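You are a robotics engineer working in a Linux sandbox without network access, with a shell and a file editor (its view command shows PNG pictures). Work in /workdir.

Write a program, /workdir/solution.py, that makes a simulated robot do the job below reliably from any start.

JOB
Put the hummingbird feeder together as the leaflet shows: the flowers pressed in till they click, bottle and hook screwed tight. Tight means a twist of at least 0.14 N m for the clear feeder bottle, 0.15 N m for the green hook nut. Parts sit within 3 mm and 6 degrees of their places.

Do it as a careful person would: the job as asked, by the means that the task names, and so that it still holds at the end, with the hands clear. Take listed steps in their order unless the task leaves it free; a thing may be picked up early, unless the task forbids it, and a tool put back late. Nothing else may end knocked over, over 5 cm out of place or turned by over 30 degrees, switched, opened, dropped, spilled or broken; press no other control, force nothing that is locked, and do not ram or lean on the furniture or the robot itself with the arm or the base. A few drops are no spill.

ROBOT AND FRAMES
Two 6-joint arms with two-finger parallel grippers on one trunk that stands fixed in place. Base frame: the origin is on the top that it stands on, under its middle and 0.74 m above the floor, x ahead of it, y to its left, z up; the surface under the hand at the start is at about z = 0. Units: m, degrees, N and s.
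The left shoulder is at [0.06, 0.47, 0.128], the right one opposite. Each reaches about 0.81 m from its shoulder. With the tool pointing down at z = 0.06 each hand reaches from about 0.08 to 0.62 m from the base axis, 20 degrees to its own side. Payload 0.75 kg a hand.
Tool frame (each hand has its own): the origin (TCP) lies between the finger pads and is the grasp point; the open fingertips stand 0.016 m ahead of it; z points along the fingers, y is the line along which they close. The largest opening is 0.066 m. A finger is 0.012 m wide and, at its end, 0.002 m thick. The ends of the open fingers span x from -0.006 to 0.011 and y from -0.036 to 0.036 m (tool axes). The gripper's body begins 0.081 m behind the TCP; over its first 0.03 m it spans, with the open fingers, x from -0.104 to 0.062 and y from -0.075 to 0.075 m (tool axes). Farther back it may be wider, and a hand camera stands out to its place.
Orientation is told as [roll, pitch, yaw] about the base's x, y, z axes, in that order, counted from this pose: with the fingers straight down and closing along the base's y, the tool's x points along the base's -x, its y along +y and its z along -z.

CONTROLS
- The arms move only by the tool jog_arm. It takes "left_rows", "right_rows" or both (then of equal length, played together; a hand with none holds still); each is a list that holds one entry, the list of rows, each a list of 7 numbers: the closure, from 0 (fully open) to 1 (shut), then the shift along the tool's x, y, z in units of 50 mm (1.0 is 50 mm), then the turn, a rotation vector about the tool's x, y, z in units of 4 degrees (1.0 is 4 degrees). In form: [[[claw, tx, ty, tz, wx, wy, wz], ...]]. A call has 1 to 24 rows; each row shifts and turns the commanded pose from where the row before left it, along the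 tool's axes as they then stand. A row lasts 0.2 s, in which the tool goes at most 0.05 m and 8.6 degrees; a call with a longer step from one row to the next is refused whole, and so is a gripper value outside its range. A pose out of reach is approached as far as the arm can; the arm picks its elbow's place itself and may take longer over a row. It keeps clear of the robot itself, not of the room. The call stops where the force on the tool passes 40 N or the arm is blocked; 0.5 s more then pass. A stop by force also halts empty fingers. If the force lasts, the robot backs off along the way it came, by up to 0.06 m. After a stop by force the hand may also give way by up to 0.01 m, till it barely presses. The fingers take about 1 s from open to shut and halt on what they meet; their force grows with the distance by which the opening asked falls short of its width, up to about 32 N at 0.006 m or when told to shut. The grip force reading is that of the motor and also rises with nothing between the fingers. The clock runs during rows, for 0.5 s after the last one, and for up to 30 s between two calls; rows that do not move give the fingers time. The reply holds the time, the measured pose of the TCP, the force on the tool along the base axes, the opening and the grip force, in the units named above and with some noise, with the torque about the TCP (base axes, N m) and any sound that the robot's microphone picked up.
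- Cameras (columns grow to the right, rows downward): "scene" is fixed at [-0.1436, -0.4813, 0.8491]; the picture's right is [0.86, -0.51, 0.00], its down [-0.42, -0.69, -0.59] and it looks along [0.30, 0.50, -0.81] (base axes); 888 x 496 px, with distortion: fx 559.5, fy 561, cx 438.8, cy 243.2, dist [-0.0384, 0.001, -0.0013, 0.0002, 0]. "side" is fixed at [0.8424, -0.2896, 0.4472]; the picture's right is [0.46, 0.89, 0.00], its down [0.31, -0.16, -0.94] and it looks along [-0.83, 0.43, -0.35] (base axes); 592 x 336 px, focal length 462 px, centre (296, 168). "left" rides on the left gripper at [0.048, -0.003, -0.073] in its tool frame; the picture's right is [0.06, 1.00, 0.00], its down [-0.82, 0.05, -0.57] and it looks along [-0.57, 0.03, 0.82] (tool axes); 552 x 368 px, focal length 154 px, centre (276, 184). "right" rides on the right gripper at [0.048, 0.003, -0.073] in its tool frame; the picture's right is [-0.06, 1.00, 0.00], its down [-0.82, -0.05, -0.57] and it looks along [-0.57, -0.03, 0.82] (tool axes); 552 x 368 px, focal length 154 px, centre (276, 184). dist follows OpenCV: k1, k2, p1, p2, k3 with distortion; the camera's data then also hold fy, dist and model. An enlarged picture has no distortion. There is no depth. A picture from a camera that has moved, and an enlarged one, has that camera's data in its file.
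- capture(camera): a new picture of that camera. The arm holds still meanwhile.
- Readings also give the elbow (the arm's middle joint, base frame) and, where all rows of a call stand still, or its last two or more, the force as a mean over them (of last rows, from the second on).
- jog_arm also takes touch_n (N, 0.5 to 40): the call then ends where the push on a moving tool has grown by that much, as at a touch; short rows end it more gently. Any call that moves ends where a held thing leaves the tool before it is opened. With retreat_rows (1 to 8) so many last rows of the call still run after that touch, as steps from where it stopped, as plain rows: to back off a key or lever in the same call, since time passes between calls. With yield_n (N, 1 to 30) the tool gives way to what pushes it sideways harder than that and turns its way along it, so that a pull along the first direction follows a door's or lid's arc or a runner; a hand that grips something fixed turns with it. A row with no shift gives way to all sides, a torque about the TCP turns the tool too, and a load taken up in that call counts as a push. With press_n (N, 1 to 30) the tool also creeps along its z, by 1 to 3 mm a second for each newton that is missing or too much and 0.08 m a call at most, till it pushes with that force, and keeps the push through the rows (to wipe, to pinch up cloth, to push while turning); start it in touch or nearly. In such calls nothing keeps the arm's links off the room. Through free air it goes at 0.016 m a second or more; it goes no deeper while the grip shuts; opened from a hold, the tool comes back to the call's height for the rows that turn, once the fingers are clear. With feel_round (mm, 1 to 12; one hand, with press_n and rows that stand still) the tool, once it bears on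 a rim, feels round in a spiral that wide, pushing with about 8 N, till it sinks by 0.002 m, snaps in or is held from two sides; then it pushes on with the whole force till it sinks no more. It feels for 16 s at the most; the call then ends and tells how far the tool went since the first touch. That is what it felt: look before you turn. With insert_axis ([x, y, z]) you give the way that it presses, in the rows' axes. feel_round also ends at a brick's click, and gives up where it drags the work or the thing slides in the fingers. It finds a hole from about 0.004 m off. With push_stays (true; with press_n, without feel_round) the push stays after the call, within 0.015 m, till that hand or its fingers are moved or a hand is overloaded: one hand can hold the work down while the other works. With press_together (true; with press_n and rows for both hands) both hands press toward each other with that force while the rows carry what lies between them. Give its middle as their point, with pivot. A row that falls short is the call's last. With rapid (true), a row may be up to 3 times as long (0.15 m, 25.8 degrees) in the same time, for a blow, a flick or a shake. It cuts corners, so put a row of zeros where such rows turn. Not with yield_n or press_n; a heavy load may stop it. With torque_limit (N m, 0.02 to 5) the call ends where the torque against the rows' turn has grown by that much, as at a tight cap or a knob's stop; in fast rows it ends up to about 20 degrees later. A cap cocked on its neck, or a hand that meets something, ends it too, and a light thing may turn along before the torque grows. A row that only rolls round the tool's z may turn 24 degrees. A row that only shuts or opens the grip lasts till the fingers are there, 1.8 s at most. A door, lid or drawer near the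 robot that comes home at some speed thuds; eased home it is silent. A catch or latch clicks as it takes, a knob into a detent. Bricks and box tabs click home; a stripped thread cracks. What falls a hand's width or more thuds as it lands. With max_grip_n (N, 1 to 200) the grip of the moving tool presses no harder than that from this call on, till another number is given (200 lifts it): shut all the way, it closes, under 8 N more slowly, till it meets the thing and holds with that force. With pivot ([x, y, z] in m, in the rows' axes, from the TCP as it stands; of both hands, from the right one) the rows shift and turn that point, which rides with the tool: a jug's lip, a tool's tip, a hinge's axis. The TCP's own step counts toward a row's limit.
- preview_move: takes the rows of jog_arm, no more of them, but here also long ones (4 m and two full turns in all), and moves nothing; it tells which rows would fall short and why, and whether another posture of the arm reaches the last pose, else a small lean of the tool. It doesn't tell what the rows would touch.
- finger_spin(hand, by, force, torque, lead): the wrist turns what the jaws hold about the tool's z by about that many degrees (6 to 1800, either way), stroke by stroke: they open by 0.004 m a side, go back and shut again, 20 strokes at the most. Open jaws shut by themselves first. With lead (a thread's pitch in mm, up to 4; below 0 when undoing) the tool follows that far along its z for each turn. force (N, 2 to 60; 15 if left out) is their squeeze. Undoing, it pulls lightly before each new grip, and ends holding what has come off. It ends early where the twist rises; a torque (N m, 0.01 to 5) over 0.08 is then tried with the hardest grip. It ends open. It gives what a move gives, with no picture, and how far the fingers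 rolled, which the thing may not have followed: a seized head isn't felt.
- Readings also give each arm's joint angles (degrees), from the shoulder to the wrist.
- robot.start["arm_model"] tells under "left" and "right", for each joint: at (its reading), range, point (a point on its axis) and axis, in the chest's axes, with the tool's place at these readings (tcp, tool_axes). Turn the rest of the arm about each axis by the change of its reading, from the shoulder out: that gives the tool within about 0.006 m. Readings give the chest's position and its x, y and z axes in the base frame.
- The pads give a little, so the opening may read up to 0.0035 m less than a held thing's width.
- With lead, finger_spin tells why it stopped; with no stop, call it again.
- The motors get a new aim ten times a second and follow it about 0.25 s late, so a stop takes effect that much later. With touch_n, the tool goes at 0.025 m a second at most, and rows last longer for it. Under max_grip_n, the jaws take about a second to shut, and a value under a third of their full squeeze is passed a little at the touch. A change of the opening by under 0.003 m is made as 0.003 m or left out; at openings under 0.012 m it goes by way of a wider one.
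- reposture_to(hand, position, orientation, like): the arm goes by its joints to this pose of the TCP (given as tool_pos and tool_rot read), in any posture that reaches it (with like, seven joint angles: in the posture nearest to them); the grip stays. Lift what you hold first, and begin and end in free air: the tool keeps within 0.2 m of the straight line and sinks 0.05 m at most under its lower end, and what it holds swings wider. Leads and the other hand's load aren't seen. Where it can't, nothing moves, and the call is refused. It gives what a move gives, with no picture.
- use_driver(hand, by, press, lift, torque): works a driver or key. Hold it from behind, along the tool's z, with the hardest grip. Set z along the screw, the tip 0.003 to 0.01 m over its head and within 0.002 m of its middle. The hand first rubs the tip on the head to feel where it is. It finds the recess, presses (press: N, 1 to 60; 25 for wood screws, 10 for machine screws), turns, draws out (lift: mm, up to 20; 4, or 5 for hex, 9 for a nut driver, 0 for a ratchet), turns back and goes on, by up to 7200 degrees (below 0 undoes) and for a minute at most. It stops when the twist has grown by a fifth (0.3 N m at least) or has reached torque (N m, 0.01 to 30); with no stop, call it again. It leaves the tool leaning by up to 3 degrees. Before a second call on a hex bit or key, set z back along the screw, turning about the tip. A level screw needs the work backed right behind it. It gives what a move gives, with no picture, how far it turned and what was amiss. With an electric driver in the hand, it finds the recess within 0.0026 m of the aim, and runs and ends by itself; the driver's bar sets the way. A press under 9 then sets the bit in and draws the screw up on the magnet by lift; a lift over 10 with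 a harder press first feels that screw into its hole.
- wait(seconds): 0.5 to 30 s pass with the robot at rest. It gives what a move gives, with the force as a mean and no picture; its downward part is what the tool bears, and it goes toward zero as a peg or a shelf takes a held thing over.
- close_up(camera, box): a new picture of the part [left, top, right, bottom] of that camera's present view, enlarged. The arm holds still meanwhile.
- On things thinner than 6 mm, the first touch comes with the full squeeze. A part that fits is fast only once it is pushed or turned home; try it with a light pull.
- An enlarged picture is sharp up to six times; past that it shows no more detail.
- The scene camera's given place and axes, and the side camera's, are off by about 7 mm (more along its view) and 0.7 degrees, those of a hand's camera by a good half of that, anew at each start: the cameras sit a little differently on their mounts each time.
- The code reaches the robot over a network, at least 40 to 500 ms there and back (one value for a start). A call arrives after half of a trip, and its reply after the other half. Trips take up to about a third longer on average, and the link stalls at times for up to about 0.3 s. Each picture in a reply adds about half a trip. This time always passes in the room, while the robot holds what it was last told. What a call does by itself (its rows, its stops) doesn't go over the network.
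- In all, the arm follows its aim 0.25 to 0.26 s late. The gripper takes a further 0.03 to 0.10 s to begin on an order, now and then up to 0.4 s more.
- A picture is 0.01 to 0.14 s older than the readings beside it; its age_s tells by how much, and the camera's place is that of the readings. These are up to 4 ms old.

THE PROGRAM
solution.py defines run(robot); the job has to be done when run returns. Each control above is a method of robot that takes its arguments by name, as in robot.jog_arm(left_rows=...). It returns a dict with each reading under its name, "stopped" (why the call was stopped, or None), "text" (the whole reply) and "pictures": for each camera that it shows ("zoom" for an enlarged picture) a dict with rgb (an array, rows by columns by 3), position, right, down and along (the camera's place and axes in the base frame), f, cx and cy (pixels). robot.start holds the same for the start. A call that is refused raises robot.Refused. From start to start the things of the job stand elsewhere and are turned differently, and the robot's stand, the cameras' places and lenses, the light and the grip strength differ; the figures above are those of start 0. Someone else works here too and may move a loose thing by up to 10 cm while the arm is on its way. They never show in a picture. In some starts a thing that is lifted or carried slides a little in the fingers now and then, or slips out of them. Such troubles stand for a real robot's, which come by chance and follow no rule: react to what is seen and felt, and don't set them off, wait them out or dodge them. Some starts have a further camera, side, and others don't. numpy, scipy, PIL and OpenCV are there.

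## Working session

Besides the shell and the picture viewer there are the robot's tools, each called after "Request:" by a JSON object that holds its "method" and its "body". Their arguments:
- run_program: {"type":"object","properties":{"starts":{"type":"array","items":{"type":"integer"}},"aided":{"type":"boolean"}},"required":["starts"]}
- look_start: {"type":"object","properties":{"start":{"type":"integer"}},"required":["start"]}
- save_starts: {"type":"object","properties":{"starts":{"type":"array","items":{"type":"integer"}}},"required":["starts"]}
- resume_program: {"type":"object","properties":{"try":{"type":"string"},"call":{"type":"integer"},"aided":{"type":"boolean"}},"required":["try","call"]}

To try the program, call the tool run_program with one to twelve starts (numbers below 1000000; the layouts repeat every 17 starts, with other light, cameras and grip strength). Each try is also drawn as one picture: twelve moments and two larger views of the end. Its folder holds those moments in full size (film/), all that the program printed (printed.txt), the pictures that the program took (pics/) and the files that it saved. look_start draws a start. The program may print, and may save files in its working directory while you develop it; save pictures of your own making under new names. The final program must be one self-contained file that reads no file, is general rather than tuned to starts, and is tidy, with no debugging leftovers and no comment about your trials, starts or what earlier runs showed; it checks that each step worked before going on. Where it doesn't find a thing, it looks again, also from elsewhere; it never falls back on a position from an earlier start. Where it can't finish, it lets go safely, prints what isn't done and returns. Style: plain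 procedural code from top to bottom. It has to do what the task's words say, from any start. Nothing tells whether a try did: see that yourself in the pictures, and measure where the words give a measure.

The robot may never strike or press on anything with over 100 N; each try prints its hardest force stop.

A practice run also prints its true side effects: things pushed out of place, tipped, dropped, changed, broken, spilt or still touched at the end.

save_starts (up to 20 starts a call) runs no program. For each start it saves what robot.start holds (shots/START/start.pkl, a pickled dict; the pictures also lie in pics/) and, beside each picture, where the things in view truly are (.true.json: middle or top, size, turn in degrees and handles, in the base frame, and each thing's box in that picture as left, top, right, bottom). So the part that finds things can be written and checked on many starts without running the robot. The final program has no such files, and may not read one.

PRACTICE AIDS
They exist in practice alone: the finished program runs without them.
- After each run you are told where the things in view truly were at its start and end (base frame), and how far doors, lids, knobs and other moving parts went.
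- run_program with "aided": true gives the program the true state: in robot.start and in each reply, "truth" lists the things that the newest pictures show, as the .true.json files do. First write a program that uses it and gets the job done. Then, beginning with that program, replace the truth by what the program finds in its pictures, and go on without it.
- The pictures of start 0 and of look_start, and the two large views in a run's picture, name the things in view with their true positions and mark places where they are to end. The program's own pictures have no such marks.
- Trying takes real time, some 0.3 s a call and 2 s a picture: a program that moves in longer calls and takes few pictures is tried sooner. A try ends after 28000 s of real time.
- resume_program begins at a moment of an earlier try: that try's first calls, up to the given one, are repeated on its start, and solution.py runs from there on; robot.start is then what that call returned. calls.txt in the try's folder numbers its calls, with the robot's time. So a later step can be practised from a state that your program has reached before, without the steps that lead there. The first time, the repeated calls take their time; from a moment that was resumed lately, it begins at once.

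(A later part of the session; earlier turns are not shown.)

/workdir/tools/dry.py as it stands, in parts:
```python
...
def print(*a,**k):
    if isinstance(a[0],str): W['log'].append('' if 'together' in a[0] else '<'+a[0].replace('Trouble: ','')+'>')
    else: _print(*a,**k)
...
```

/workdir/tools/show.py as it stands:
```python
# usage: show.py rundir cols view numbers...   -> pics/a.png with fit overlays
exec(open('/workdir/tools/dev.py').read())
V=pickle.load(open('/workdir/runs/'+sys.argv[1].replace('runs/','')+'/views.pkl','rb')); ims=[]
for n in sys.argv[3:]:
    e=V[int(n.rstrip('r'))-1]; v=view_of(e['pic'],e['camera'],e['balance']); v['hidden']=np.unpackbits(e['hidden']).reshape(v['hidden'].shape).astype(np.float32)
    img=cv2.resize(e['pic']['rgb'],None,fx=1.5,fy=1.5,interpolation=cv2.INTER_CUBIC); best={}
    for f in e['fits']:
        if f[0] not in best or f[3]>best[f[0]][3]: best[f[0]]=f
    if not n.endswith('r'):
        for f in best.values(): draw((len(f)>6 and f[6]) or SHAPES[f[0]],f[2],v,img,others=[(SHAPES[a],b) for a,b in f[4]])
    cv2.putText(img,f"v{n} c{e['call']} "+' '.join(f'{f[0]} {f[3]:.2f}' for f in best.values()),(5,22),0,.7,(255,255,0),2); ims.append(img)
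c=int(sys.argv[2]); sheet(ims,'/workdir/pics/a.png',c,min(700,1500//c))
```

Request:
{"method": "run_program", "body": {"starts": [23,24,25,26,27,28,29,30,31,32,33,38], "aided": true}}

```text
start 23: the program ran to its end; ended at 1008 s after 526 calls; force stops 0; side effects: none; picture: runs/029_start23/film.png
truly, at the start (base frame, m): red feeder dish middle [0.148, 0.104, 0.02], turned 94.0 degrees; green perch ring middle [0.206, -0.135, 0.006], turned 110.0 degrees; red feeder roof middle [0.024, -0.123, 0.017], turned 90.0 degrees; yellow feeder flower middle [0.195, 0.227, 0.019], turned 64.0 degrees; yellow feeder flower middle [0.221, 0.281, 0.019], turned 64.0 degrees; yellow feeder flower middle [0.141, 0.254, 0.019], turned 64.0 degrees; yellow feeder flower middle [0.168, 0.308, 0.019], turned 64.0 degrees; clear feeder bottle middle [0.225, 0.356, 0.086], turned 64.0 degrees; green hook nut middle [0.066, 0.219, 0.026], turned 77.0 degrees; drying board middle [0.196, 0.298, 0.009], turned 64.0 degrees
truly, at the end (base frame, m): red feeder dish middle [0.148, 0.103, 0.02], turned 87.0 degrees; green perch ring middle [0.147, 0.103, 0.012], turned -93.0 degrees; red feeder roof middle [0.148, 0.103, 0.159], turned 67.0 degrees; yellow feeder flower middle [0.178, 0.13, 0.036], turned 43.0 degrees; yellow feeder flower middle [0.123, 0.133, 0.036], turned 25.0 degrees; yellow feeder flower middle [0.174, 0.075, 0.036], turned 54.0 degrees; yellow feeder flower middle [0.119, 0.078, 0.036], turned 39.0 degrees; clear feeder bottle middle [0.148, 0.103, 0.108], turned 11.0 degrees; green hook nut middle [0.148, 0.103, 0.202], turned -132.0 degrees; drying board middle [0.195, 0.298, 0.009], turned 64.0 degrees
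The feeder is put together.
calls 526 views 126 clock 1007.6

start 24: the program ran to its end; ended at 832 s after 551 calls; force stops 0; side effects: none; picture: runs/029_start24/film.png
truly, at the start (base frame, m): red feeder dish middle [0.145, 0.016, 0.02], turned -103.0 degrees; green perch ring middle [0.039, 0.25, 0.006], turned -67.0 degrees; red feeder roof middle [0.225, 0.282, 0.017], turned -91.0 degrees; yellow feeder flower middle [0.016, -0.136, 0.019], turned -83.0 degrees; yellow feeder flower middle [0.023, -0.196, 0.019], turned -83.0 degrees; yellow feeder flower middle [0.075, -0.129, 0.019], turned -83.0 degrees; yellow feeder flower middle [0.083, -0.188, 0.019], turned -83.0 degrees; clear feeder bottle middle [0.061, -0.261, 0.086], turned -83.0 degrees; green hook nut middle [0.207, -0.096, 0.026], turned -121.0 degrees; leaflet middle [0.429, 0.174, 0.133], turned -98.0 degrees; drying board middle [0.053, -0.196, 0.009], turned -83.0 degrees
truly, at the end (base frame, m): red feeder dish middle [0.148, 0.017, 0.02], turned -107.0 degrees; green perch ring middle [0.147, 0.017, 0.012], turned -18.0 degrees; red feeder roof middle [0.149, 0.017, 0.159], turned -127.0 degrees; yellow feeder flower middle [0.113, -0.002, 0.036], turned -165.0 degrees; yellow feeder flower middle [0.13, 0.05, 0.036], turned -59.0 degrees; yellow feeder flower middle [0.166, -0.019, 0.036], turned -88.0 degrees; yellow feeder flower middle [0.182, 0.034, 0.036], turned -120.0 degrees; clear feeder bottle middle [0.148, 0.017, 0.108], turned -95.0 degrees; green hook nut middle [0.148, 0.016, 0.202], turned 51.0 degrees; leaflet middle [0.429, 0.174, 0.133], turned -98.0 degrees; drying board middle [0.054, -0.197, 0.009], turned -83.0 degrees
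The feeder is put together.
calls 551 views 135 clock 831.9

start 25: the program ran to its end; ended at 810 s after 587 calls; force stops 0; side effects: none; picture: runs/029_start25/film.png
truly, at the start (base frame, m): red feeder dish middle [0.152, 0.039, 0.02], turned -108.0 degrees; green perch ring middle [0.05, 0.264, 0.006], turned -74.0 degrees; red feeder roof middle [0.235, 0.242, 0.017], turned -95.0 degrees; yellow feeder flower middle [0.007, -0.142, 0.019], turned -64.0 degrees; yellow feeder flower middle [0.033, -0.196, 0.019], turned -64.0 degrees; yellow feeder flower middle [0.061, -0.116, 0.019], turned -64.0 degrees; yellow feeder flower middle [0.087, -0.17, 0.019], turned -64.0 degrees; clear feeder bottle middle [0.09, -0.245, 0.086], turned -64.0 degrees; green hook nut middle [0.27, -0.08, 0.026], turned -110.0 degrees; leaflet middle [0.433, 0.296, 0.133], turned -91.0 degrees; drying board middle [0.062, -0.187, 0.009], turned -64.0 degrees
truly, at the end (base frame, m): red feeder dish middle [0.138, 0.021, 0.02], turned -110.0 degrees; green perch ring middle [0.138, 0.02, 0.012], turned -16.0 degrees; red feeder roof middle [0.137, 0.02, 0.159], turned -116.0 degrees; yellow feeder flower middle [0.173, 0.037, 0.036], turned -95.0 degrees; yellow feeder flower middle [0.121, 0.055, 0.036], turned -32.0 degrees; yellow feeder flower middle [0.155, -0.015, 0.036], turned -61.0 degrees; yellow feeder flower middle [0.102, 0.003, 0.036], turned -120.0 degrees; clear feeder bottle middle [0.138, 0.021, 0.108], turned -49.0 degrees; green hook nut middle [0.138, 0.021, 0.202], turned -88.0 degrees; leaflet middle [0.433, 0.296, 0.133], turned -91.0 degrees; drying board middle [0.062, -0.188, 0.009], turned -65.0 degrees
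The left camera does not show its fingertips clearly.
The feeder is put together.
calls 587 views 148 clock 810.4

start 26: the program ran to its end; ended at 754 s after 514 calls; force stops 0; side effects: none; picture: runs/029_start26/film.png
truly, at the start (base frame, m): red feeder dish middle [0.142, 0.041, 0.02], turned -97.0 degrees; green perch ring middle [0.027, 0.248, 0.006], turned -72.0 degrees; red feeder roof middle [0.241, 0.213, 0.017], turned -104.0 degrees; yellow feeder flower middle [0.02, -0.097, 0.019], turned -94.0 degrees; yellow feeder flower middle [0.015, -0.157, 0.019], turned -94.0 degrees; yellow feeder flower middle [0.08, -0.101, 0.019], turned -94.0 degrees; yellow feeder flower middle [0.075, -0.161, 0.019], turned -94.0 degrees; clear feeder bottle middle [0.04, -0.228, 0.086], turned -94.0 degrees; green hook nut middle [0.22, -0.141, 0.026], turned -67.0 degrees; leaflet middle [0.492, 0.186, 0.133], turned -92.0 degrees; drying board middle [0.045, -0.163, 0.009], turned -94.0 degrees
truly, at the end (base frame, m): red feeder dish middle [0.138, 0.017, 0.02], turned -95.0 degrees; green perch ring middle [0.138, 0.018, 0.012], turned -95.0 degrees; red feeder roof middle [0.138, 0.017, 0.159], turned -115.0 degrees; yellow feeder flower middle [0.108, -0.009, 0.036], turned -108.0 degrees; yellow feeder flower middle [0.163, -0.014, 0.036], turned -92.0 degrees; yellow feeder flower middle [0.112, 0.046, 0.036], turned -107.0 degrees; yellow feeder flower middle [0.168, 0.042, 0.036], turned -33.0 degrees; clear feeder bottle middle [0.138, 0.017, 0.108], turned -117.0 degrees; green hook nut middle [0.138, 0.017, 0.202], turned 80.0 degrees; leaflet middle [0.492, 0.186, 0.133], turned -92.0 degrees; drying board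 middle [0.044, -0.166, 0.009], turned -95.0 degrees
The feeder is put together.
calls 514 views 126 clock 753.8

start 27: the program ran to its end; ended at 712 s after 507 calls; force stops 0; side effects: none; picture: runs/029_start27/film.png
truly, at the start (base frame, m): red feeder dish middle [0.154, 0.029, 0.02], turned -83.0 degrees; green perch ring middle [0.035, 0.25, 0.006], turned -74.0 degrees; red feeder roof middle [0.222, 0.225, 0.017], turned -91.0 degrees; yellow feeder flower middle [0.054, -0.115, 0.019], turned -94.0 degrees; yellow feeder flower middle [0.05, -0.175, 0.019], turned -94.0 degrees; yellow feeder flower middle [0.114, -0.12, 0.019], turned -94.0 degrees; yellow feeder flower middle [0.11, -0.179, 0.019], turned -94.0 degrees; clear feeder bottle middle [0.075, -0.246, 0.086], turned -94.0 degrees; green hook nut middle [0.182, -0.076, 0.026], turned -88.0 degrees; leaflet middle [0.451, 0.199, 0.133], turned -79.0 degrees; drying board middle [0.08, -0.182, 0.009], turned -94.0 degrees
truly, at the end (base frame, m): red feeder dish middle [0.153, 0.022, 0.02], turned -81.0 degrees; green perch ring middle [0.153, 0.021, 0.012], turned -81.0 degrees; red feeder roof middle [0.23, 0.232, 0.017], turned 158.0 degrees; yellow feeder flower middle [0.176, 0.052, 0.036], turned -106.0 degrees; yellow feeder flower middle [0.121, 0.044, 0.036], turned -139.0 degrees; yellow feeder flower middle [0.185, -0.002, 0.036], turned -107.0 degrees; yellow feeder flower middle [0.13, -0.011, 0.036], turned -95.0 degrees; clear feeder bottle middle [0.153, 0.022, 0.108], turned -85.0 degrees; green hook nut middle [0.208, -0.142, 0.026], turned -88.0 degrees; leaflet middle [0.451, 0.199, 0.133], turned -79.0 degrees; drying board middle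 [0.079, -0.18, 0.009], turned -94.0 degrees
Trouble: the bottle is no longer where it stood.
Trouble: the bottle is no longer where it stood.
Trouble: the bottle is no longer where it stood.
Trouble: the bottle is no longer where it stood.
Trouble: the bottle is no longer where it stood.
Trouble: the bottle is no longer where it stood.
Not fitted: roof, nut.
calls 507 views 149 clock 712.4

start 28: the program ran to its end; ended at 790 s after 511 calls; force stops 0; side effects: none; picture: runs/029_start28/film.png
truly, at the start (base frame, m): red feeder dish middle [0.182, 0.001, 0.02], turned -102.0 degrees; green perch ring middle [0.032, 0.196, 0.006], turned -66.0 degrees; red feeder roof middle [0.22, 0.19, 0.017], turned -90.0 degrees; yellow feeder flower middle [0.036, -0.123, 0.019], turned -85.0 degrees; yellow feeder flower middle [0.041, -0.183, 0.019], turned -85.0 degrees; yellow feeder flower middle [0.096, -0.118, 0.019], turned -85.0 degrees; yellow feeder flower middle [0.101, -0.178, 0.019], turned -85.0 degrees; clear feeder bottle middle [0.077, -0.249, 0.086], turned -85.0 degrees; green hook nut middle [0.275, -0.144, 0.026], turned -120.0 degrees; leaflet middle [0.431, 0.064, 0.133], turned -83.0 degrees; drying board middle [0.071, -0.184, 0.009], turned -85.0 degrees
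truly, at the end (base frame, m): red feeder dish middle [0.181, 0.001, 0.02], turned -106.0 degrees; green perch ring middle [0.182, 0.002, 0.012], turned -16.0 degrees; red feeder roof middle [0.182, 0.001, 0.159], turned -106.0 degrees; yellow feeder flower middle [0.215, 0.019, 0.036], turned -117.0 degrees; yellow feeder flower middle [0.162, 0.034, 0.036], turned -88.0 degrees; yellow feeder flower middle [0.201, -0.034, 0.036], turned -87.0 degrees; yellow feeder flower middle [0.147, -0.019, 0.036], turned -118.0 degrees; clear feeder bottle middle [0.181, 0.001, 0.108], turned -82.0 degrees; green hook nut middle [0.182, 0.001, 0.202], turned -112.0 degrees; drying board middle [0.072, -0.188, 0.009], turned -86.0 degrees; leaflet middle [0.431, 0.064, 0.133], turned -83.0 degrees
The feeder is put together.
calls 511 views 120 clock 789.9

start 29: the program ran to its end; ended at 722 s after 481 calls; force stops 0; side effects: none; picture: runs/029_start29/film.png
truly, at the start (base frame, m): red feeder dish middle [0.137, 0.058, 0.02], turned -62.0 degrees; green perch ring middle [0.035, 0.28, 0.006], turned -63.0 degrees; red feeder roof middle [0.231, 0.254, 0.017], turned -87.0 degrees; yellow feeder flower middle [0.043, -0.099, 0.019], turned -118.0 degrees; yellow feeder flower middle [0.015, -0.152, 0.019], turned -118.0 degrees; yellow feeder flower middle [0.096, -0.127, 0.019], turned -118.0 degrees; yellow feeder flower middle [0.068, -0.18, 0.019], turned -118.0 degrees; clear feeder bottle middle [0.01, -0.227, 0.086], turned -118.0 degrees; green hook nut middle [0.27, -0.091, 0.026], turned -118.0 degrees; leaflet middle [0.412, 0.262, 0.133], turned -91.0 degrees; drying board middle [0.04, -0.17, 0.009], turned -118.0 degrees
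truly, at the end (base frame, m): red feeder dish middle [0.137, 0.017, 0.02], turned -67.0 degrees; green perch ring middle [0.138, 0.018, 0.012], turned -67.0 degrees; red feeder roof middle [0.137, 0.017, 0.159], turned -107.0 degrees; yellow feeder flower middle [0.122, -0.019, 0.036], turned -151.0 degrees; yellow feeder flower middle [0.1, 0.031, 0.036], turned -137.0 degrees; yellow feeder flower middle [0.173, 0.002, 0.036], turned -136.0 degrees; yellow feeder flower middle [0.152, 0.054, 0.036], turned 105.0 degrees; clear feeder bottle middle [0.137, 0.017, 0.108], turned -150.0 degrees; green hook nut middle [0.137, 0.017, 0.202], turned -105.0 degrees; leaflet middle [0.412, 0.262, 0.133], turned -91.0 degrees; drying board middle [0.04, -0.169, 0.009], turned -118.0 degrees
The feeder is put together.
calls 481 views 125 clock 721.7

start 30: the program ran to its end; ended at 955 s after 557 calls; force stops 0; side effects: none; picture: runs/029_start30/film.png
truly, at the start (base frame, m): red feeder dish middle [0.166, 0.007, 0.02], turned -78.0 degrees; green perch ring middle [0.039, 0.28, 0.006], turned -73.0 degrees; red feeder roof middle [0.22, 0.24, 0.017], turned -90.0 degrees; yellow feeder flower middle [0.045, -0.174, 0.019], turned -111.0 degrees; yellow feeder flower middle [0.023, -0.229, 0.019], turned -111.0 degrees; yellow feeder flower middle [0.101, -0.195, 0.019], turned -111.0 degrees; yellow feeder flower middle [0.079, -0.251, 0.019], turned -111.0 degrees; clear feeder bottle middle [0.026, -0.305, 0.086], turned -111.0 degrees; green hook nut middle [0.213, -0.095, 0.026], turned -86.0 degrees; leaflet middle [0.396, 0.167, 0.133], turned -91.0 degrees; drying board middle [0.05, -0.244, 0.009], turned -111.0 degrees
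truly, at the end (base frame, m): red feeder dish middle [0.161, 0.011, 0.02], turned -76.0 degrees; green perch ring middle [0.161, 0.012, 0.012], turned -76.0 degrees; red feeder roof middle [0.161, 0.011, 0.159], turned -102.0 degrees; yellow feeder flower middle [0.127, 0.031, 0.036], turned -150.0 degrees; yellow feeder flower middle [0.181, 0.045, 0.036], turned 117.0 degrees; yellow feeder flower middle [0.194, -0.01, 0.036], turned -116.0 degrees; yellow feeder flower middle [0.141, -0.023, 0.036], turned -85.0 degrees; clear feeder bottle middle [0.161, 0.011, 0.108], turned -82.0 degrees; green hook nut middle [0.161, 0.011, 0.202], turned 64.0 degrees; leaflet middle [0.396, 0.167, 0.133], turned -91.0 degrees; drying board middle [0.05, -0.244, 0.009], turned -111.0 degrees
The feeder is put together.
calls 557 views 141 clock 955.2

start 31: the program ran to its end; ended at 920 s after 610 calls; force stops 0; side effects: none; picture: runs/029_start31/film.png
truly, at the start (base frame, m): red feeder dish middle [0.138, 0.033, 0.02], turned -96.0 degrees; green perch ring middle [0.044, 0.272, 0.006], turned -71.0 degrees; red feeder roof middle [0.255, 0.271, 0.017], turned -53.0 degrees; yellow feeder flower middle [0.025, -0.187, 0.019], turned -82.0 degrees; yellow feeder flower middle [0.033, -0.247, 0.019], turned -82.0 degrees; yellow feeder flower middle [0.085, -0.179, 0.019], turned -82.0 degrees; yellow feeder flower middle [0.093, -0.239, 0.019], turned -82.0 degrees; clear feeder bottle middle [0.072, -0.311, 0.086], turned -82.0 degrees; green hook nut middle [0.281, 0.0, 0.026], turned -59.0 degrees; leaflet middle [0.471, 0.283, 0.133], turned -92.0 degrees; drying board middle [0.063, -0.247, 0.009], turned -82.0 degrees
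truly, at the end (base frame, m): red feeder dish middle [0.154, 0.019, 0.02], turned -122.0 degrees; green perch ring middle [0.154, 0.02, 0.012], turned -32.0 degrees; red feeder roof middle [0.154, 0.019, 0.159], turned -106.0 degrees; yellow feeder flower middle [0.191, 0.027, 0.036], turned -132.0 degrees; yellow feeder flower middle [0.144, 0.057, 0.036], turned 165.0 degrees; yellow feeder flower middle [0.162, -0.02, 0.036], turned -148.0 degrees; yellow feeder flower middle [0.115, 0.011, 0.036], turned 135.0 degrees; clear feeder bottle middle [0.154, 0.019, 0.108], turned -161.0 degrees; green hook nut middle [0.153, 0.019, 0.202], turned 41.0 degrees; leaflet middle [0.471, 0.283, 0.133], turned -92.0 degrees; drying board middle [0.062, -0.246, 0.009], turned -82.0 degrees
Trouble: the fingers did not close on the dish.
The feeder is put together.
calls 610 views 154 clock 920.1

start 32: the program ran to its end; ended at 891 s after 513 calls; force stops 0; side effects: none; picture: runs/029_start32/film.png
truly, at the start (base frame, m): red feeder dish middle [0.142, 0.049, 0.02], turned -101.0 degrees; green perch ring middle [0.032, 0.241, 0.006], turned -72.0 degrees; red feeder roof middle [0.234, 0.206, 0.017], turned -95.0 degrees; yellow feeder flower middle [0.05, -0.174, 0.019], turned -83.0 degrees; yellow feeder flower middle [0.057, -0.234, 0.019], turned -83.0 degrees; yellow feeder flower middle [0.109, -0.167, 0.019], turned -83.0 degrees; yellow feeder flower middle [0.116, -0.227, 0.019], turned -83.0 degrees; clear feeder bottle middle [0.095, -0.299, 0.086], turned -83.0 degrees; green hook nut middle [0.247, -0.156, 0.026], turned -109.0 degrees; leaflet middle [0.466, 0.207, 0.133], turned -85.0 degrees; drying board middle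 [0.087, -0.235, 0.009], turned -83.0 degrees
truly, at the end (base frame, m): red feeder dish middle [0.146, 0.021, 0.02], turned -111.0 degrees; green perch ring middle [0.146, 0.021, 0.012], turned -110.0 degrees; red feeder roof middle [0.145, 0.02, 0.159], turned -98.0 degrees; yellow feeder flower middle [0.11, 0.004, 0.036], turned -123.0 degrees; yellow feeder flower middle [0.129, 0.055, 0.036], turned -109.0 degrees; yellow feeder flower middle [0.162, -0.016, 0.036], turned -91.0 degrees; yellow feeder flower middle [0.182, 0.036, 0.036], turned -52.0 degrees; clear feeder bottle middle [0.146, 0.021, 0.108], turned -103.0 degrees; green hook nut middle [0.146, 0.02, 0.202], turned 57.0 degrees; leaflet middle [0.466, 0.207, 0.133], turned -85.0 degrees; drying board middle [0.088, -0.236, 0.009], turned -83.0 degrees
Trouble: the ring is no longer where it stood.
The feeder is put together.
calls 513 views 132 clock 890.4

start 33: the program ran to its end; ended at 803 s after 647 calls; force stops 2, the hardest at 48 N; side effects: none; picture: runs/029_start33/film.png
truly, at the start (base frame, m): red feeder dish middle [0.175, 0.052, 0.02], turned -72.0 degrees; green perch ring middle [0.041, 0.277, 0.006], turned -65.0 degrees; red feeder roof middle [0.239, 0.239, 0.017], turned -103.0 degrees; yellow feeder flower middle [0.021, -0.122, 0.019], turned -87.0 degrees; yellow feeder flower middle [0.024, -0.182, 0.019], turned -87.0 degrees; yellow feeder flower middle [0.081, -0.119, 0.019], turned -87.0 degrees; yellow feeder flower middle [0.084, -0.179, 0.019], turned -87.0 degrees; clear feeder bottle middle [0.057, -0.25, 0.086], turned -87.0 degrees; green hook nut middle [0.201, -0.174, 0.026], turned -122.0 degrees; leaflet middle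 [0.435, 0.145, 0.133], turned -92.0 degrees; drying board middle [0.054, -0.185, 0.009], turned -87.0 degrees
truly, at the end (base frame, m): red feeder dish middle [0.16, 0.021, 0.02], turned -75.0 degrees; green perch ring middle [0.159, 0.021, 0.012], turned -74.0 degrees; red feeder roof middle [0.127, 0.219, 0.017], turned -110.0 degrees; yellow feeder flower middle [0.126, 0.04, 0.036], turned -103.0 degrees; yellow feeder flower middle [0.18, 0.055, 0.036], turned 21.0 degrees; yellow feeder flower middle [0.141, -0.014, 0.036], turned -89.0 degrees; yellow feeder flower middle [0.194, 0.001, 0.036], turned -101.0 degrees; clear feeder bottle middle [0.227, 0.085, 0.033], turned 27.0 degrees; green hook nut middle [0.201, -0.174, 0.026], turned -122.0 degrees; leaflet middle [0.333, 0.121, 0.133], turned -75.0 degrees; drying board middle [0.053, -0.184, 0.009], turned -87.0 degrees
Trouble: the bottle is not in the hand as it was gripped.
Trouble: the bottle is not on the feeder.
Trouble: the bottle was not found.
Looking for the bottle: the left arm was stopped on its way.
Trouble: the right arm fell short of its goal.
Trouble: the right arm was stopped on its way.
Trouble: the bottle is no longer where it stood.
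Trouble: the left arm has no free way.
Not fitted: bottle, roof, nut.
calls 647 views 302 clock 803.1

start 38: the program ran to its end; ended at 856 s after 594 calls; force stops 0; side effects: none; picture: runs/029_start38/film.png
truly, at the start (base frame, m): red feeder dish middle [0.154, 0.058, 0.02], turned -67.0 degrees; green perch ring middle [0.066, 0.266, 0.006], turned -82.0 degrees; red feeder roof middle [0.25, 0.218, 0.017], turned -97.0 degrees; yellow feeder flower middle [0.017, -0.204, 0.019], turned -65.0 degrees; yellow feeder flower middle [0.042, -0.258, 0.019], turned -65.0 degrees; yellow feeder flower middle [0.071, -0.178, 0.019], turned -65.0 degrees; yellow feeder flower middle [0.097, -0.232, 0.019], turned -65.0 degrees; clear feeder bottle middle [0.099, -0.308, 0.086], turned -65.0 degrees; green hook nut middle [0.074, -0.107, 0.026], turned -109.0 degrees; leaflet middle [0.48, 0.265, 0.133], turned -84.0 degrees; drying board middle [0.071, -0.249, 0.009], turned -65.0 degrees
truly, at the end (base frame, m): red feeder dish middle [0.137, 0.006, 0.02], turned -83.0 degrees; green perch ring middle [0.137, 0.007, 0.012], turned -82.0 degrees; red feeder roof middle [0.137, 0.007, 0.159], turned -132.0 degrees; yellow feeder flower middle [0.113, -0.025, 0.036], turned -139.0 degrees; yellow feeder flower middle [0.106, 0.03, 0.036], turned -155.0 degrees; yellow feeder flower middle [0.168, -0.018, 0.036], turned -94.0 degrees; yellow feeder flower middle [0.161, 0.037, 0.036], turned -95.0 degrees; clear feeder bottle middle [0.137, 0.006, 0.108], turned -52.0 degrees; green hook nut middle [0.137, 0.006, 0.202], turned 41.0 degrees; leaflet middle [0.48, 0.265, 0.133], turned -84.0 degrees; drying board middle [0.071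, -0.249, 0.009], turned -64.0 degrees
Trouble: the ring is no longer where it stood.
The feeder is put together.
calls 594 views 145 clock 855.9
```

```bash
cd /workdir; grep -n -A30 -m1 '== put_roof' runs/029_start27/log.txt | grep -v trim | cut -c1-150; grep -n 'fit bottle' runs/029_start27/log.txt | tail -12 | cut -c1-150; grep mount runs/029_start2[57]/log.txt
```

```text
412:[350 476s] == put_roof 
413-[350 476s] == rehearse_roof  left
414-[350 476s] == find  dish left
415-[352 484s] == look_from_above  left dish
416-[355 488s] v94 fit dish 0.81 moved [2.2 0.1 0.2] [ 0.1 -0.1  3.6] at [148.2  20.4   0.2] tilt 0.1
417-[355 488s] v94 fit dish 0.81 moved [2.2 0.1 0.2] [ 0.1 -0.1  1.1] at [148.2  20.4   0.2] tilt 0.1
418-[358 493s] v95 fit dish 0.73 moved [ 0.1  0.6 -0.1] [ 0.1  0.2 -0. ] at [147.8  20.5  -0.1] tilt 0.1
419-[359 493s] v96 fit bottle 0.81 moved [ 0.1  0.  -0.5] [0.1 0.1 0. ] at [148.2  20.2  27.2] tilt 0.1
420-[362 497s] v97 fit bottle 0.18 moved [2.4 0.6 0.2] [ 0. -0. -0.] at [150.5  20.7  27.9] tilt 0.0
421-[362 497s] !! TROUBLE in rehearse_roof the bottle is no longer where it stood
422-[362 497s] !! TROUBLE in put_roof the bottle is no longer where it stood
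423-[362 497s] == recover 
424-[362 497s] == get_clear 
425-[365 500s] == find  dish left
426-[365 500s] == look_from_above  left dish
427-[368 503s] v99 fit dish 0.76 moved [ 1.7 -0.8  0.1] [ 0.  -0.   2.5] at [147.9  20.3   0.1] tilt 0.0
428-[368 503s] v99 fit dish 0.75 moved [ 1.7 -0.8  0.1] [ 0.  -0.   0.1] at [147.9  20.3   0.1] tilt 0.0
429-[368 503s] == put_roof 
430-[368 503s] == rehearse_roof  left
431-[368 503s] == find  dish left
432-[368 503s] == look_from_above  left dish
433-[371 506s] v101 fit dish 0.75 moved [ 2.2 -1.  -0.1] [ 0.1 -0.   3. ] at [148.   20.3  -0.1] tilt 0.1
434-[371 506s] v101 fit dish 0.76 moved [ 2.2 -1.  -0.1] [ 0.1 -0.   0.4] at [147.9  20.3  -0.1] tilt 0.1
435-[374 513s] v102 fit dish 0.81 moved [ 1.4  0.7 -0.1] [ 0.4 -0.2  0. ] at [149.3  20.9  -0.2] tilt 0.5
436-[375 513s] v103 fit bottle 0.84 moved [-0.4 -0.2 -0.3] [ 0.3  0.  -0. ] at [148.3  19.5  27.5] tilt 0.3
437-[378 517s] v104 fit bottle 0.17 moved [ 1.4 -0.1 -0. ] [-0.1 -0.  -0. ] at [150.2  19.5  27.8] tilt 0.1
438-[378 517s] !! TROUBLE in rehearse_roof the bottle is no longer where it stood
439-[378 517s] !! TROUBLE in put_roof the bottle is no longer where it stood
440-[378 517s] == recover 
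441-[378 517s] == get_clear 
442-[381 521s] == find  dish left
436:[375 513s] v103 fit bottle 0.84 moved [-0.4 -0.2 -0.3] [ 0.3  0.  -0. ] at [148.3  19.5  27.5] tilt 0.3
437:[378 517s] v104 fit bottle 0.17 moved [ 1.4 -0.1 -0. ] [-0.1 -0.  -0. ] at [150.2  19.5  27.8] tilt 0.1
453:[391 534s] v110 fit bottle 0.83 moved [-0.   0.1 -0.4] [ 0.1  0.  -0. ] at [147.8  18.9  27.2] tilt 0.1
454:[394 537s] v111 fit bottle 0.20 moved [ 2.8 -3.1  0. ] [-0.  0. -0.] at [150.6  15.7  27.7] tilt 0.0
470:[407 557s] v117 fit bottle 0.84 moved [ 0.2  0.1 -0.5] [-0.   0.1  0. ] at [149.1  19.3  27.1] tilt 0.1
471:[410 561s] v118 fit bottle 0.75 moved [ 4.6 -6.2  1.5] [0. 0. 0.] at [153.5  12.9  29.1] tilt 0.0
490:[433 586s] v125 fit bottle 0.00 moved [0. 0. 0.] [0. 0. 0.] at [148.9  19.2  27.6] tilt 0.0
515:[454 626s] v132 fit bottle 0.83 moved [ 0.1 -0.4 -0.3] [ 0.2  0.2 -0. ] at [148.6  17.3  27.6] tilt 0.2
516:[457 630s] v133 fit bottle 0.85 moved [ 5.   4.5 -0.2] [ 0.4  0.3 -0. ] at [153.5  22.2  27.7] tilt 0.5
532:[476 650s] v141 fit bottle 0.35 moved [0.6 5.8 0.7] [-0.  -0.1  0. ] at [149.1  23.5  28.6] tilt 0.1
557:[498 695s] v148 fit bottle 0.80 moved [ 0.3  0.1 -0.4] [-0.1  0.   0. ] at [151.8  16.1  27.3] tilt 0.1
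558:[501 699s] v149 fit bottle 0.24 moved [5.  2.8 0.2] [0. 0. 0.] at [156.6  18.8  27.8] tilt 0.0
runs/029_start25/log.txt:[4 3s] mount right True [1.2 2.3 2.6]
runs/029_start25/log.txt:[9 11s] mount left False [0. 0. 0.]
runs/029_start25/log.txt:[10 11s] mount left False [0. 0. 0.]
runs/029_start25/log.txt:[11 11s] mount left False [0. 0. 0.]
runs/029_start25/log.txt:[394 499s]   CALL jog_arm {'torque_limit': 0.08} stopped: stopped in row 7 (right hand): the torque grew by the amount asked; the commanded pose is now the measured one F [0.6, 3.3, 2.4] M [-0.04, 0.04, -0.04] w 0.0505 | stopped in row 7 (right hand): the torque grew by the amount asked; the commanded pose is now the measured one
runs/029_start25/log.txt:[566 778s]   CALL jog_arm {'torque_limit': 0.08} stopped: stopped in row 17 (right hand): the torque grew by the amount asked; the commanded pose is now the measured one F [-0.3, 3.8, 3.5] M [-0.16, 0.03, -0.06] w 0.0237 | stopped in row 17 (right hand): the torque grew by the amount asked; the commanded pose is now the measured one
runs/029_start27/log.txt:[4 4s] mount right True [ 0.7  4.6 -2.6]
runs/029_start27/log.txt:[9 11s] mount left True [ 1.1 -7.  -8.6]
runs/029_start27/log.txt:[335 455s]   CALL jog_arm {'torque_limit': 0.08} stopped: stopped in row 6 (right hand): the torque grew by the amount asked; the commanded pose is now the measured one F [0.9, 1.0, 2.5] M [-0.16, -0.04, -0.11] w 0.0498 | stopped in row 6 (right hand): the torque grew by the amount asked; the commanded pose is now the measured one
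```

```bash
cd /workdir && awk '/== put_bottle/{f=1} f' runs/029_start33/log.txt | grep -vE 'trim|sink:' | head -60 | cut -c1-170
```

```text
[293 358s] == put_bottle 
[293 358s] == find_to_take  bottle
[293 358s] == find  bottle
[293 358s] == look_from_above  right bottle
[296 364s] v92 fit bottle 0.79 moved [ 2.5 -1.   0.3] [-0.3  0.5 -0.2] at [  62.7 -257.9    6.3] tilt 0.6
[296 364s] v92 fit bottle 0.79 moved [ 2.5 -1.   0.3] [-0.3  0.5 -0.2] at [  62.7 -257.9    6.3] tilt 0.6
[296 364s] == take  right bottle
[299 368s] v93 fit bottle 0.81 moved [0.3 0.5 0.2] [-0.1  0.  -0.6] at [  64.2 -256.7    6.4] tilt 0.4
[303 372s] v94 fit bottle 0.82 moved [ 0.3  0.5 -0. ] [0. 0. 0.] at [  65.  -256.     6.3] tilt 0.3
[305 374s] v95 fit bottle 0.81 moved [-0.6  0.2  0. ] [0.  0.1 0.6] at [  64.8 -255.8    6.2] tilt 0.3
[307 376s] v96 fit bottle 0.82 moved [ 0.2  0.2 -0.3] [0.  0.  0.2] at [  65.2 -255.5    5.8] tilt 0.3
[310 381s]    TRUTH clear feeder bottle [  54. -250.  109.] yaw -87.0 tilt 0
[311 381s] v97 fit bottle 0.79 moved [-1.9  0.9  0.3] [-0.   0.5  0.1] at [  64.6 -255.7   29.3] tilt 0.3
[311 381s] == carry_over  right
[312 384s]    TRUTH clear feeder bottle [168.  19. 136.] yaw -120.0 tilt 1
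[313 384s] v98 fit bottle 0.75 moved [ 0.3 -0.2  0.1] [-0.1 -0.1 -0.1] at [185.    7.1  56.3] tilt 1.1
[313 384s] v98 fit dish 0.76 moved [ 1.8 -0.6  1.5] [-0.1  0.4 -0. ] at [183.8   8.1   1.6] tilt 0.4
[313 384s]    OFF [ 0.8 -1.1 27. ] rel tilt 1.0 offsets [ 0.   0.4  0.6 -5.8 -1.6 -2.2]
[314 386s]    TRUTH clear feeder bottle [167.  20. 124.] yaw -120.0 tilt 1
[317 388s] v99 fit bottle 0.68 moved [ 0.2  0.1 -0. ] [ 0.1 -0.1 -0.1] at [187.7   8.6  41.8] tilt 0.5
[317 388s] v99 fit dish 0.74 moved [-0.3 -0.4  0.4] [-0.1  0.2 -0. ] at [186.2   9.    0.4] tilt 0.3
[317 388s]    OFF [ 1.1 -1.4 13.6] rel tilt 0.6 offsets [ 0.   0.4  0.5 -5.9 -1.7 -2.2]
[325 397s] v100 fit bottle 0.66 moved [ 0.  -0.1  0. ] [-0.   0.  -0.1] at [190.    8.9  41.7] tilt 0.7
[325 397s] v100 fit dish 0.74 moved [ 0.3  0.3 -0.1] [ 0.1 -0.1 -0. ] at [187.4   9.8   0.1] tilt 0.1
[325 397s]    OFF [ 2.3 -1.8 14. ] rel tilt 0.7 offsets [ 0.   0.4  0.5 -5.9 -1.7 -2.2]
[333 406s] v101 fit bottle 0.69 moved [-0.1  0.1  0. ] [ 0.1  0.  -0.1] at [189.4  11.6  43.4] tilt 0.6
[333 406s] v101 fit dish 0.77 moved [-0.1  0.   0.1] [ 0.1 -0.  -0. ] at [187.3   9.7   0.1] tilt 0.1
[333 406s]    OFF [ 1.9  1.1 15.6] rel tilt 0.6 offsets [ 0.   0.4  0.5 -5.9 -1.7 -2.2]
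[335 408s] v102 fit bottle 0.71 moved [ 0. -0. -0.] [-0.  -0.  -0.1] at [188.3   8.8  43.9] tilt 0.4
[335 408s] v102 fit dish 0.77 moved [ 0.1  0.  -0.2] [-0.  0. -0.] at [187.3   9.5  -0.2] tilt 0.1
[335 408s]    OFF [ 0.7 -1.5 16.4] rel tilt 0.4 offsets [ 0.   0.4  0.5 -5.9 -1.7 -2.2]
[341 416s] v103 fit bottle 0.70 moved [-0.1 -0.  -0. ] [-0.   0.1 -0.1] at [185.8   6.3  38.1] tilt 1.1
[341 416s] v103 fit dish 0.75 moved [-0.3 -0.3 -0.1] [-0.  -0.1 -0. ] at [187.    9.1  -0.2] tilt 0.1
[341 416s]    OFF [-1.1 -2.8 10.6] rel tilt 1.1 offsets [ 0.   0.4  0.6 -5.9 -1.7 -2.2]
[342 418s] == regrip right
[343 420s]    TRUTH clear feeder bottle [250.  43.  64.] yaw -56.0 tilt 92
[344 421s]    TRUTH clear feeder bottle [247.  47.  42.] yaw -32.0 tilt 115
[347 425s] v104 fit bottle 0.18 moved [ 1.2  0.5 -0.1] [ 0.6  0.6 -0.1] at [187.8   7.8  38.5] tilt 0.7
[347 425s] v104 fit bottle 0.18 moved [ 0.7 -0.2 -3.6] [ 0.7 -0.8 -0.1] at [193.1   3.5  31.3] tilt 2.9
[347 425s]    SLIDE bottle False [0. 0. 0.] [0. 0. 0.] w 0.0 check_both
[348 425s] v105 fit bottle 0.17 moved [ 0.5 -1.9 -0.4] [-0.8  0.8 -0.1] at [187.1   5.4  38.2] tilt 1.8
[348 425s] v105 fit bottle 0.21 moved [0.7 0.2 0.4] [-0.1  0.  -0. ] at [192.6   3.3  39.7] tilt 3.0
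[348 425s]    SLIDE bottle False [0. 0. 0.] [0. 0. 0.] w 0.0 check_both
[349 425s] v106 fit bottle 0.19 moved [-0.3 -1.7  1. ] [-1.3  0.   0. ] at [186.3   5.5  39.8] tilt 2.2
[349 425s] v106 fit bottle 0.22 moved [ 1.  -1.   1.3] [-0.9 -0.3 -0.1] at [192.8   2.3  43.1] tilt 5.1
[349 425s] v106 fit bottle 0.43 moved [-0.4 -0.7 -3.2] [-0.4 -0.2 -0.1] at [177.2 -15.1  35.2] tilt 15.7
[349 425s] v106 fit bottle 0.16 moved [-0.6  0.4 -0.7] [0.4 0.5 0.3] at [193.8  26.2  41. ] tilt 9.7
[349 425s] v106 fit bottle 0.15 moved [ 0.5  0.7 -1.5] [ 0.7 -0.4  0.1] at [193.6   3.7  26.2] tilt 4.0
[349 425s] v106 fit bottle 0.34 moved [ 1.  -2.5 -0.8] [-1.  -0.4 -0. ] at [178.2 -15.8  31.8] tilt 15.6
[349 425s] v106 fit bottle 0.17 moved [-0.9 -0.5  0.4] [-0.3  0.5  0. ] at [195.3  24.4  32.5] tilt 10.5
[349 425s] v106 fit bottle 0.20 moved [ 2.1 -2.  -1.7] [-1.1 -1.2  0.1] at [192.4  -1.6  13.4] tilt 5.3
[349 425s] v106 fit bottle 0.40 moved [0.2 0.1 0.1] [-0.2 -0.1  0.1] at [176.5 -13.4  20.6] tilt 15.3
[349 425s] v106 fit bottle 0.15 moved [-0.5  0.9 -0.7] [ 0.6 -0.1  0.1] at [195.   30.3  17.9] tilt 15.3
[349 425s] v106 fit bottle 0.21 moved [ 2.6 -2.2 -0.1] [-0.9 -1.2  0.1] at [192.7  -3.2   5.2] tilt 5.7
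[349 425s] v106 fit bottle 0.37 moved [-1.3 -2.   0.1] [-1.1  0.8 -0.1] at [174.1 -16.   10.6] tilt 17.2
[349 425s] v106 fit bottle 0.17 moved [ 0.7 -0.5 -0.2] [-1.  -0.8 -0.9] at [198.7  27.7  15.6] tilt 15.1
[349 425s]    SLIDE bottle False [0. 0. 0.] [0. 0. 0.] w 0.0 check_both
[349 425s] !! TROUBLE in put_bottle the bottle is not in the hand as it was gripped
[349 425s] == recover 
[349 425s] == get_clear 
```

```bash
cd /workdir && awk '/== put_bottle/{f=1} f' runs/029_start33/log.txt | grep -E 'trim|sink:|OFF' | sed -n 5,24p | cut -c1-170; python3 tools/show.py 029_start33 2 102 103; cp pics/a.png pics/b.png; python3 tools/show.py 029_start27 2 97 118; python3 -c "
import cv2,numpy as np
a=cv2.imread('/workdir/pics/a.png');b=cv2.imread('/workdir/pics/b.png');cv2.imwrite('/workdir/pics/a.png',np.vstack([b,a]))"
```

```text
[316 388s]    trim True 2 [ 2.1 -2.1 -0. ] -> [0.1 0.2 0.8]
[317 388s]    OFF [ 1.1 -1.4 13.6] rel tilt 0.6 offsets [ 0.   0.4  0.5 -5.9 -1.7 -2.2]
[324 397s]    trim False 7 [-1.1  1.4  1.7] -> [-1.4  0.2  1.2]
[325 397s]    OFF [ 2.3 -1.8 14. ] rel tilt 0.7 offsets [ 0.   0.4  0.5 -5.9 -1.7 -2.2]
[332 406s]    trim False 7 [-2.3  1.8  1.3] -> [-0.7 -2.2 -0.6]
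[333 406s]    OFF [ 1.9  1.1 15.6] rel tilt 0.6 offsets [ 0.   0.4  0.5 -5.9 -1.7 -2.2]
[334 408s]    trim True 1 [-1.9 -1.1 -0.3] -> [ 0.1  0.2 -1.2]
[335 408s]    OFF [ 0.7 -1.5 16.4] rel tilt 0.4 offsets [ 0.   0.4  0.5 -5.9 -1.7 -2.2]
[336 411s]    sink:sink went -1.9 0.1 -5.0 tilt 0.8 F -1 -2 -1 Mz 0.00 | play -0.07 1.06 -0.50 -0.32 0.21 0.07 | tau -0.36 -0.21 -0.54 0.03 -0.40 -0.00 w 49.2
[337 412s]    sink:sink went 0.0 -0.0 -0.2 tilt 0.0 F -1 -1 0 Mz 0.00 | play -0.07 1.18 -0.32 -0.14 0.20 0.08 | tau -0.19 0.05 -0.18 -0.06 -0.23 -0.02 w 49.2
[338 414s]    sink:sink went 0.0 -0.0 -0.2 tilt 0.0 F -1 -3 1 Mz 0.00 | play -0.07 1.31 -0.32 -0.13 0.20 0.10 | tau -0.35 0.69 -0.28 -0.17 -0.64 0.05 w 49.2
[339 415s]    sink:sink went -0.0 0.1 0.0 tilt 0.1 F -2 -4 2 Mz -0.02 | play -0.08 1.37 -0.14 -0.11 0.05 -0.03 | tau -0.44 1.29 -0.15 -0.21 -0.93 -0.02 w 49.2
[340 416s]    sink:sink went 0.1 0.2 -0.1 tilt 0.2 F -1 -2 5 Mz -0.03 | play -0.08 1.36 0.22 -0.14 -0.24 0.02 | tau -0.24 2.58 0.92 -0.32 -0.60 -0.01 w 49.2
[341 416s]    OFF [-1.1 -2.8 10.6] rel tilt 1.1 offsets [ 0.   0.4  0.6 -5.9 -1.7 -2.2]
[342 418s]    sink:ease went -0.3 0.9 0.6 tilt 0.3 F 1 4 2 Mz -0.02 | play 0.01 -0.01 0.12 -0.20 0.11 -0.04 | tau 0.04 0.62 1.09 -0.24 0.72 -0.02 w 49.2
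[345 423s]    sink:ROLL -50/-49  went -0.0 -0.8 -0.3 tilt 0.3 F 1 4 -0 Mz 0.00 | play 0.11 -0.42 -0.44 -0.08 0.45 -0.17 | tau -0.05 -0.13 0.90 -0.05 0.86 0.00 w 65.9
[345 423s]    trim True 0 [ 1.3  0.1 -0.3] -> [ 1.3  0.1 -0.3]
[351 428s]    sink:ease went 1.0 0.7 -0.0 tilt 0.3 F 0 2 -0 Mz -0.02 | play 0.02 -0.00 -0.00 0.17 0.27 0.04 | tau -0.01 0.02 0.45 -0.07 0.43 -0.01 w 0.0
[633 780s]    trim False 2 [ 1.  -1.3  5.6] -> [-0.3 -0.1  4. ]
[636 784s]    trim True 1 [ 0.   3.2 -3.5] -> [ 0.3  0.8 -1.4]
```

View /workdir/pics/a.png

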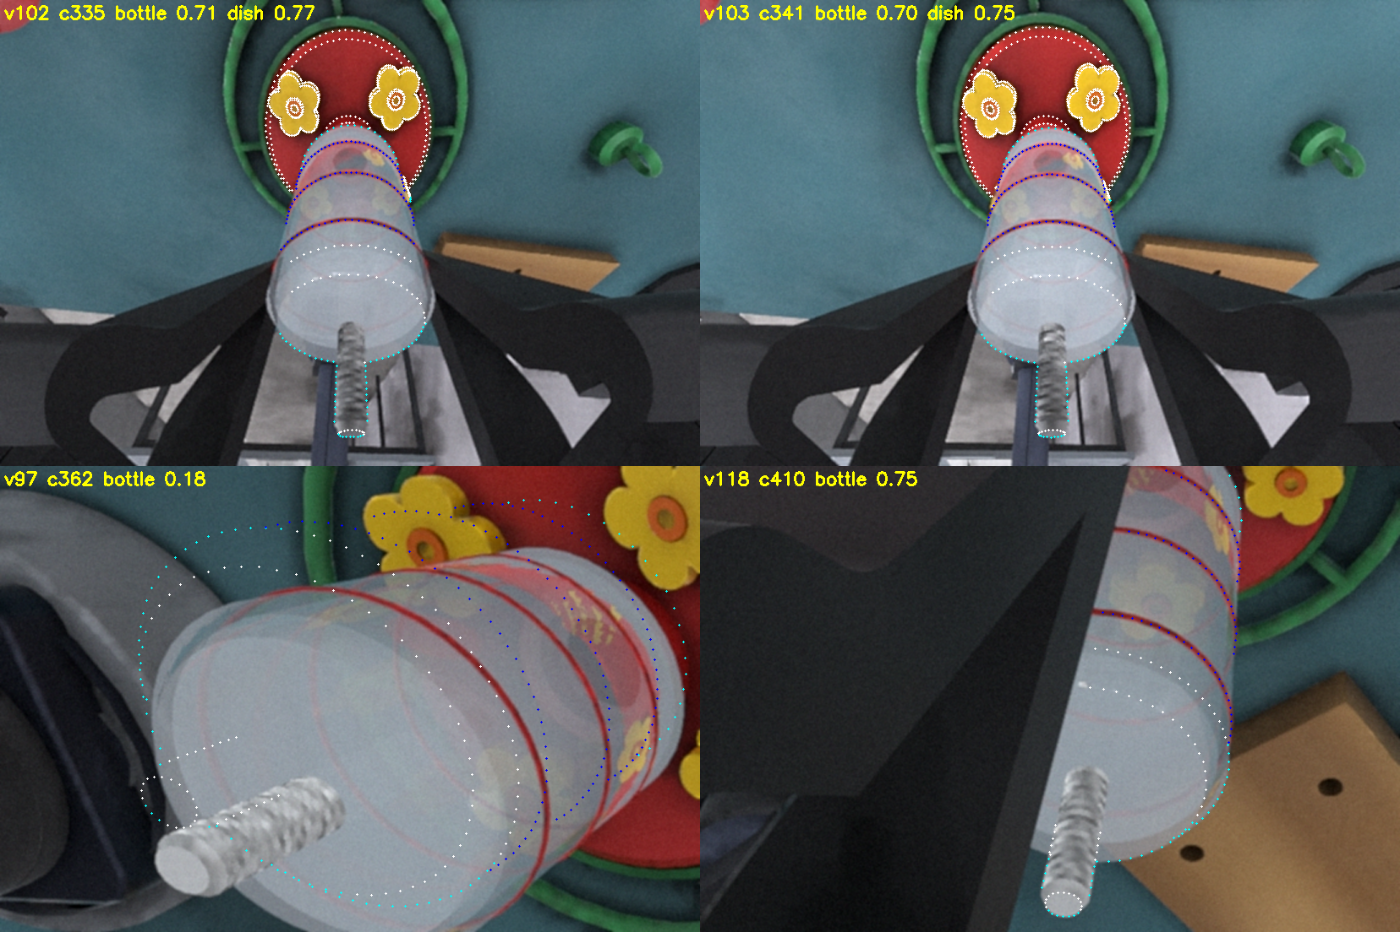

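```bash
cd /workdir && cat > /tmp/t4.py <<'E'
import glob,re,numpy as np
for part in ('bottle','nut','flower'):
    print(part)
    out=[]
    for r in sorted(glob.glob('/workdir/runs/02[019]_*')):
        L=open(r+'/log.txt').read().split('\n'); on=False; prev=''; seq=[]
        for l in L:
            m=re.search(r'== put_(\w+)',l)
            if m and m.group(1) not in('down','aside'):
                if seq: out.append((r[-11:].replace('_start','_'),seq))
                on=m.group(1)==part; seq=[]
            if not on: continue
            if 'sink:' in l or 'trim' in l or 'regrip' in l: 
                if 'regrip' in l: prev='R'
                elif prev!='R': prev=l
            if ' OFF ' in l:
                v=np.array(re.search(r'OFF \[(.*?)\]',l).group(1).split(),float)
                if 'sink:sink' in prev:
                    F=re.search(r' F (\S+) (\S+) (\S+)',prev).group(3); seq.append(f'{v[2]:.1f}/{np.hypot(*v[:2]):.1f}/F{F}')
                elif prev=='R' and part=='bottle' and not any('R' in s for s in seq): seq.append(f'R{v[2]:.1f}/{np.hypot(*v[:2]):.1f}')
                prev=''
        if seq: out.append((r[-11:],seq))
    if part=='flower': print(' '.join(s for _,q in out for s in q if float(s.split('/')[0])>5.2)); print(len(out), np.bincount([len(q) for _,q in out]))
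    else: print('; '.join(' '.join(q) for _,q in out))
E
python3 /tmp/t4.py
```

```text
bottle
5.7/0.9/F-0 R5.2/0.8; 8.7/0.8/F-1 R6.1/0.4; 11.4/2.9/F5 7.3/0.8/F1 R5.1/0.6; 5.8/0.5/F-1 R5.3/0.4; 9.7/0.7/F1 R6.1/0.4; 9.6/0.9/F1 R4.9/0.5; 9.6/1.2/F3 R5.6/0.3; 11.8/2.7/F-1 10.1/0.4/F1 R6.1/0.4; 10.8/3.4/F11 10.5/1.4/F-1 R5.4/0.4; 6.1/0.4/F3 R6.0/0.4; 6.0/0.9/F0 R5.9/0.4; 5.7/0.9/F-0 R5.9/0.4; 11.8/3.0/F5 11.0/1.5/F1 7.6/0.9/F1 R5.6/0.4; 7.5/0.7/F-0 R5.6/0.4; 14.1/1.6/F0 5.6/0.9/F1 R4.9/0.6; 7.3/0.1/F1 R5.4/0.3; 6.1/0.4/F5 R5.6/0.6; 6.0/0.6/F-1 R5.7/0.4; 5.8/0.6/F-1 R5.7/0.4; 6.7/0.4/F-1 R5.3/0.5; 7.2/0.4/F-1 R5.7/0.4; 6.2/0.5/F1 R5.9/0.5; 8.2/0.2/F-1 R5.8/0.4; 9.6/0.1/F1 R5.9/0.6; 8.4/1.4/F1 R5.1/0.5; 6.0/0.9/F-0 R5.5/0.4; 10.6/3.0/F5; 11.6/3.6/F6 7.7/0.7/F-2 R5.8/0.4
nut
10.6/1.8/F2 10.2/1.3/F2; 11.9/1.9/F4 12.0/3.0/F5 11.9/2.4/F7 11.9/2.3/F6 6.2/0.4/F4; 10.5/1.3/F5; 10.2/1.3/F4; 11.3/1.9/F4 7.0/0.1/F-1; 5.5/0.3/F0; 10.8/1.6/F5 8.7/0.8/F-0; 6.1/0.8/F-1; 6.8/0.3/F1; 11.1/1.1/F-1 6.0/0.3/F0; 7.2/0.3/F5; 10.5/0.6/F4; 10.4/0.9/F3; 7.8/0.6/F-0; 8.2/0.5/F1; 5.9/0.3/F1; 10.9/2.1/F5 10.2/1.3/F1; 8.2/1.0/F1; 9.3/0.1/F-1; 10.0/0.7/F8; 9.0/0.2/F1; 11.5/2.3/F4 7.7/0.2/F-2; 10.5/0.8/F5; 7.2/0.7/F-0; 7.9/1.4/F1
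flower
6.1/0.5/F2 8.0/2.3/F1 6.7/0.4/F1 6.3/1.5/F3 6.8/1.2/F4 6.3/0.7/F5 7.0/1.2/F4 6.3/0.6/F3 5.6/0.6/F1 6.6/1.2/F2 6.4/1.0/F5 7.0/0.8/F1 7.4/2.2/F5 5.7/0.5/F1 5.5/0.4/F4 7.5/1.9/F5 7.8/3.7/F6 5.9/0.7/F4 5.6/1.1/F1 6.6/0.3/F-0 7.3/1.9/F4 7.2/1.6/F8 5.3/0.4/F1 7.4/1.6/F4 8.0/1.7/F7 6.3/0.7/F4 7.2/1.8/F5 7.0/0.4/F4 6.3/0.7/F2 6.7/0.9/F6 6.0/0.6/F2 6.4/0.9/F6 7.5/1.8/F9 6.0/0.6/F5 5.4/0.4/F1 5.3/0.7/F5 7.5/3.1/F6 7.8/1.9/F5 6.8/0.9/F4 7.3/1.7/F5 8.2/2.6/F5
112 [ 0 90 20  2]
```

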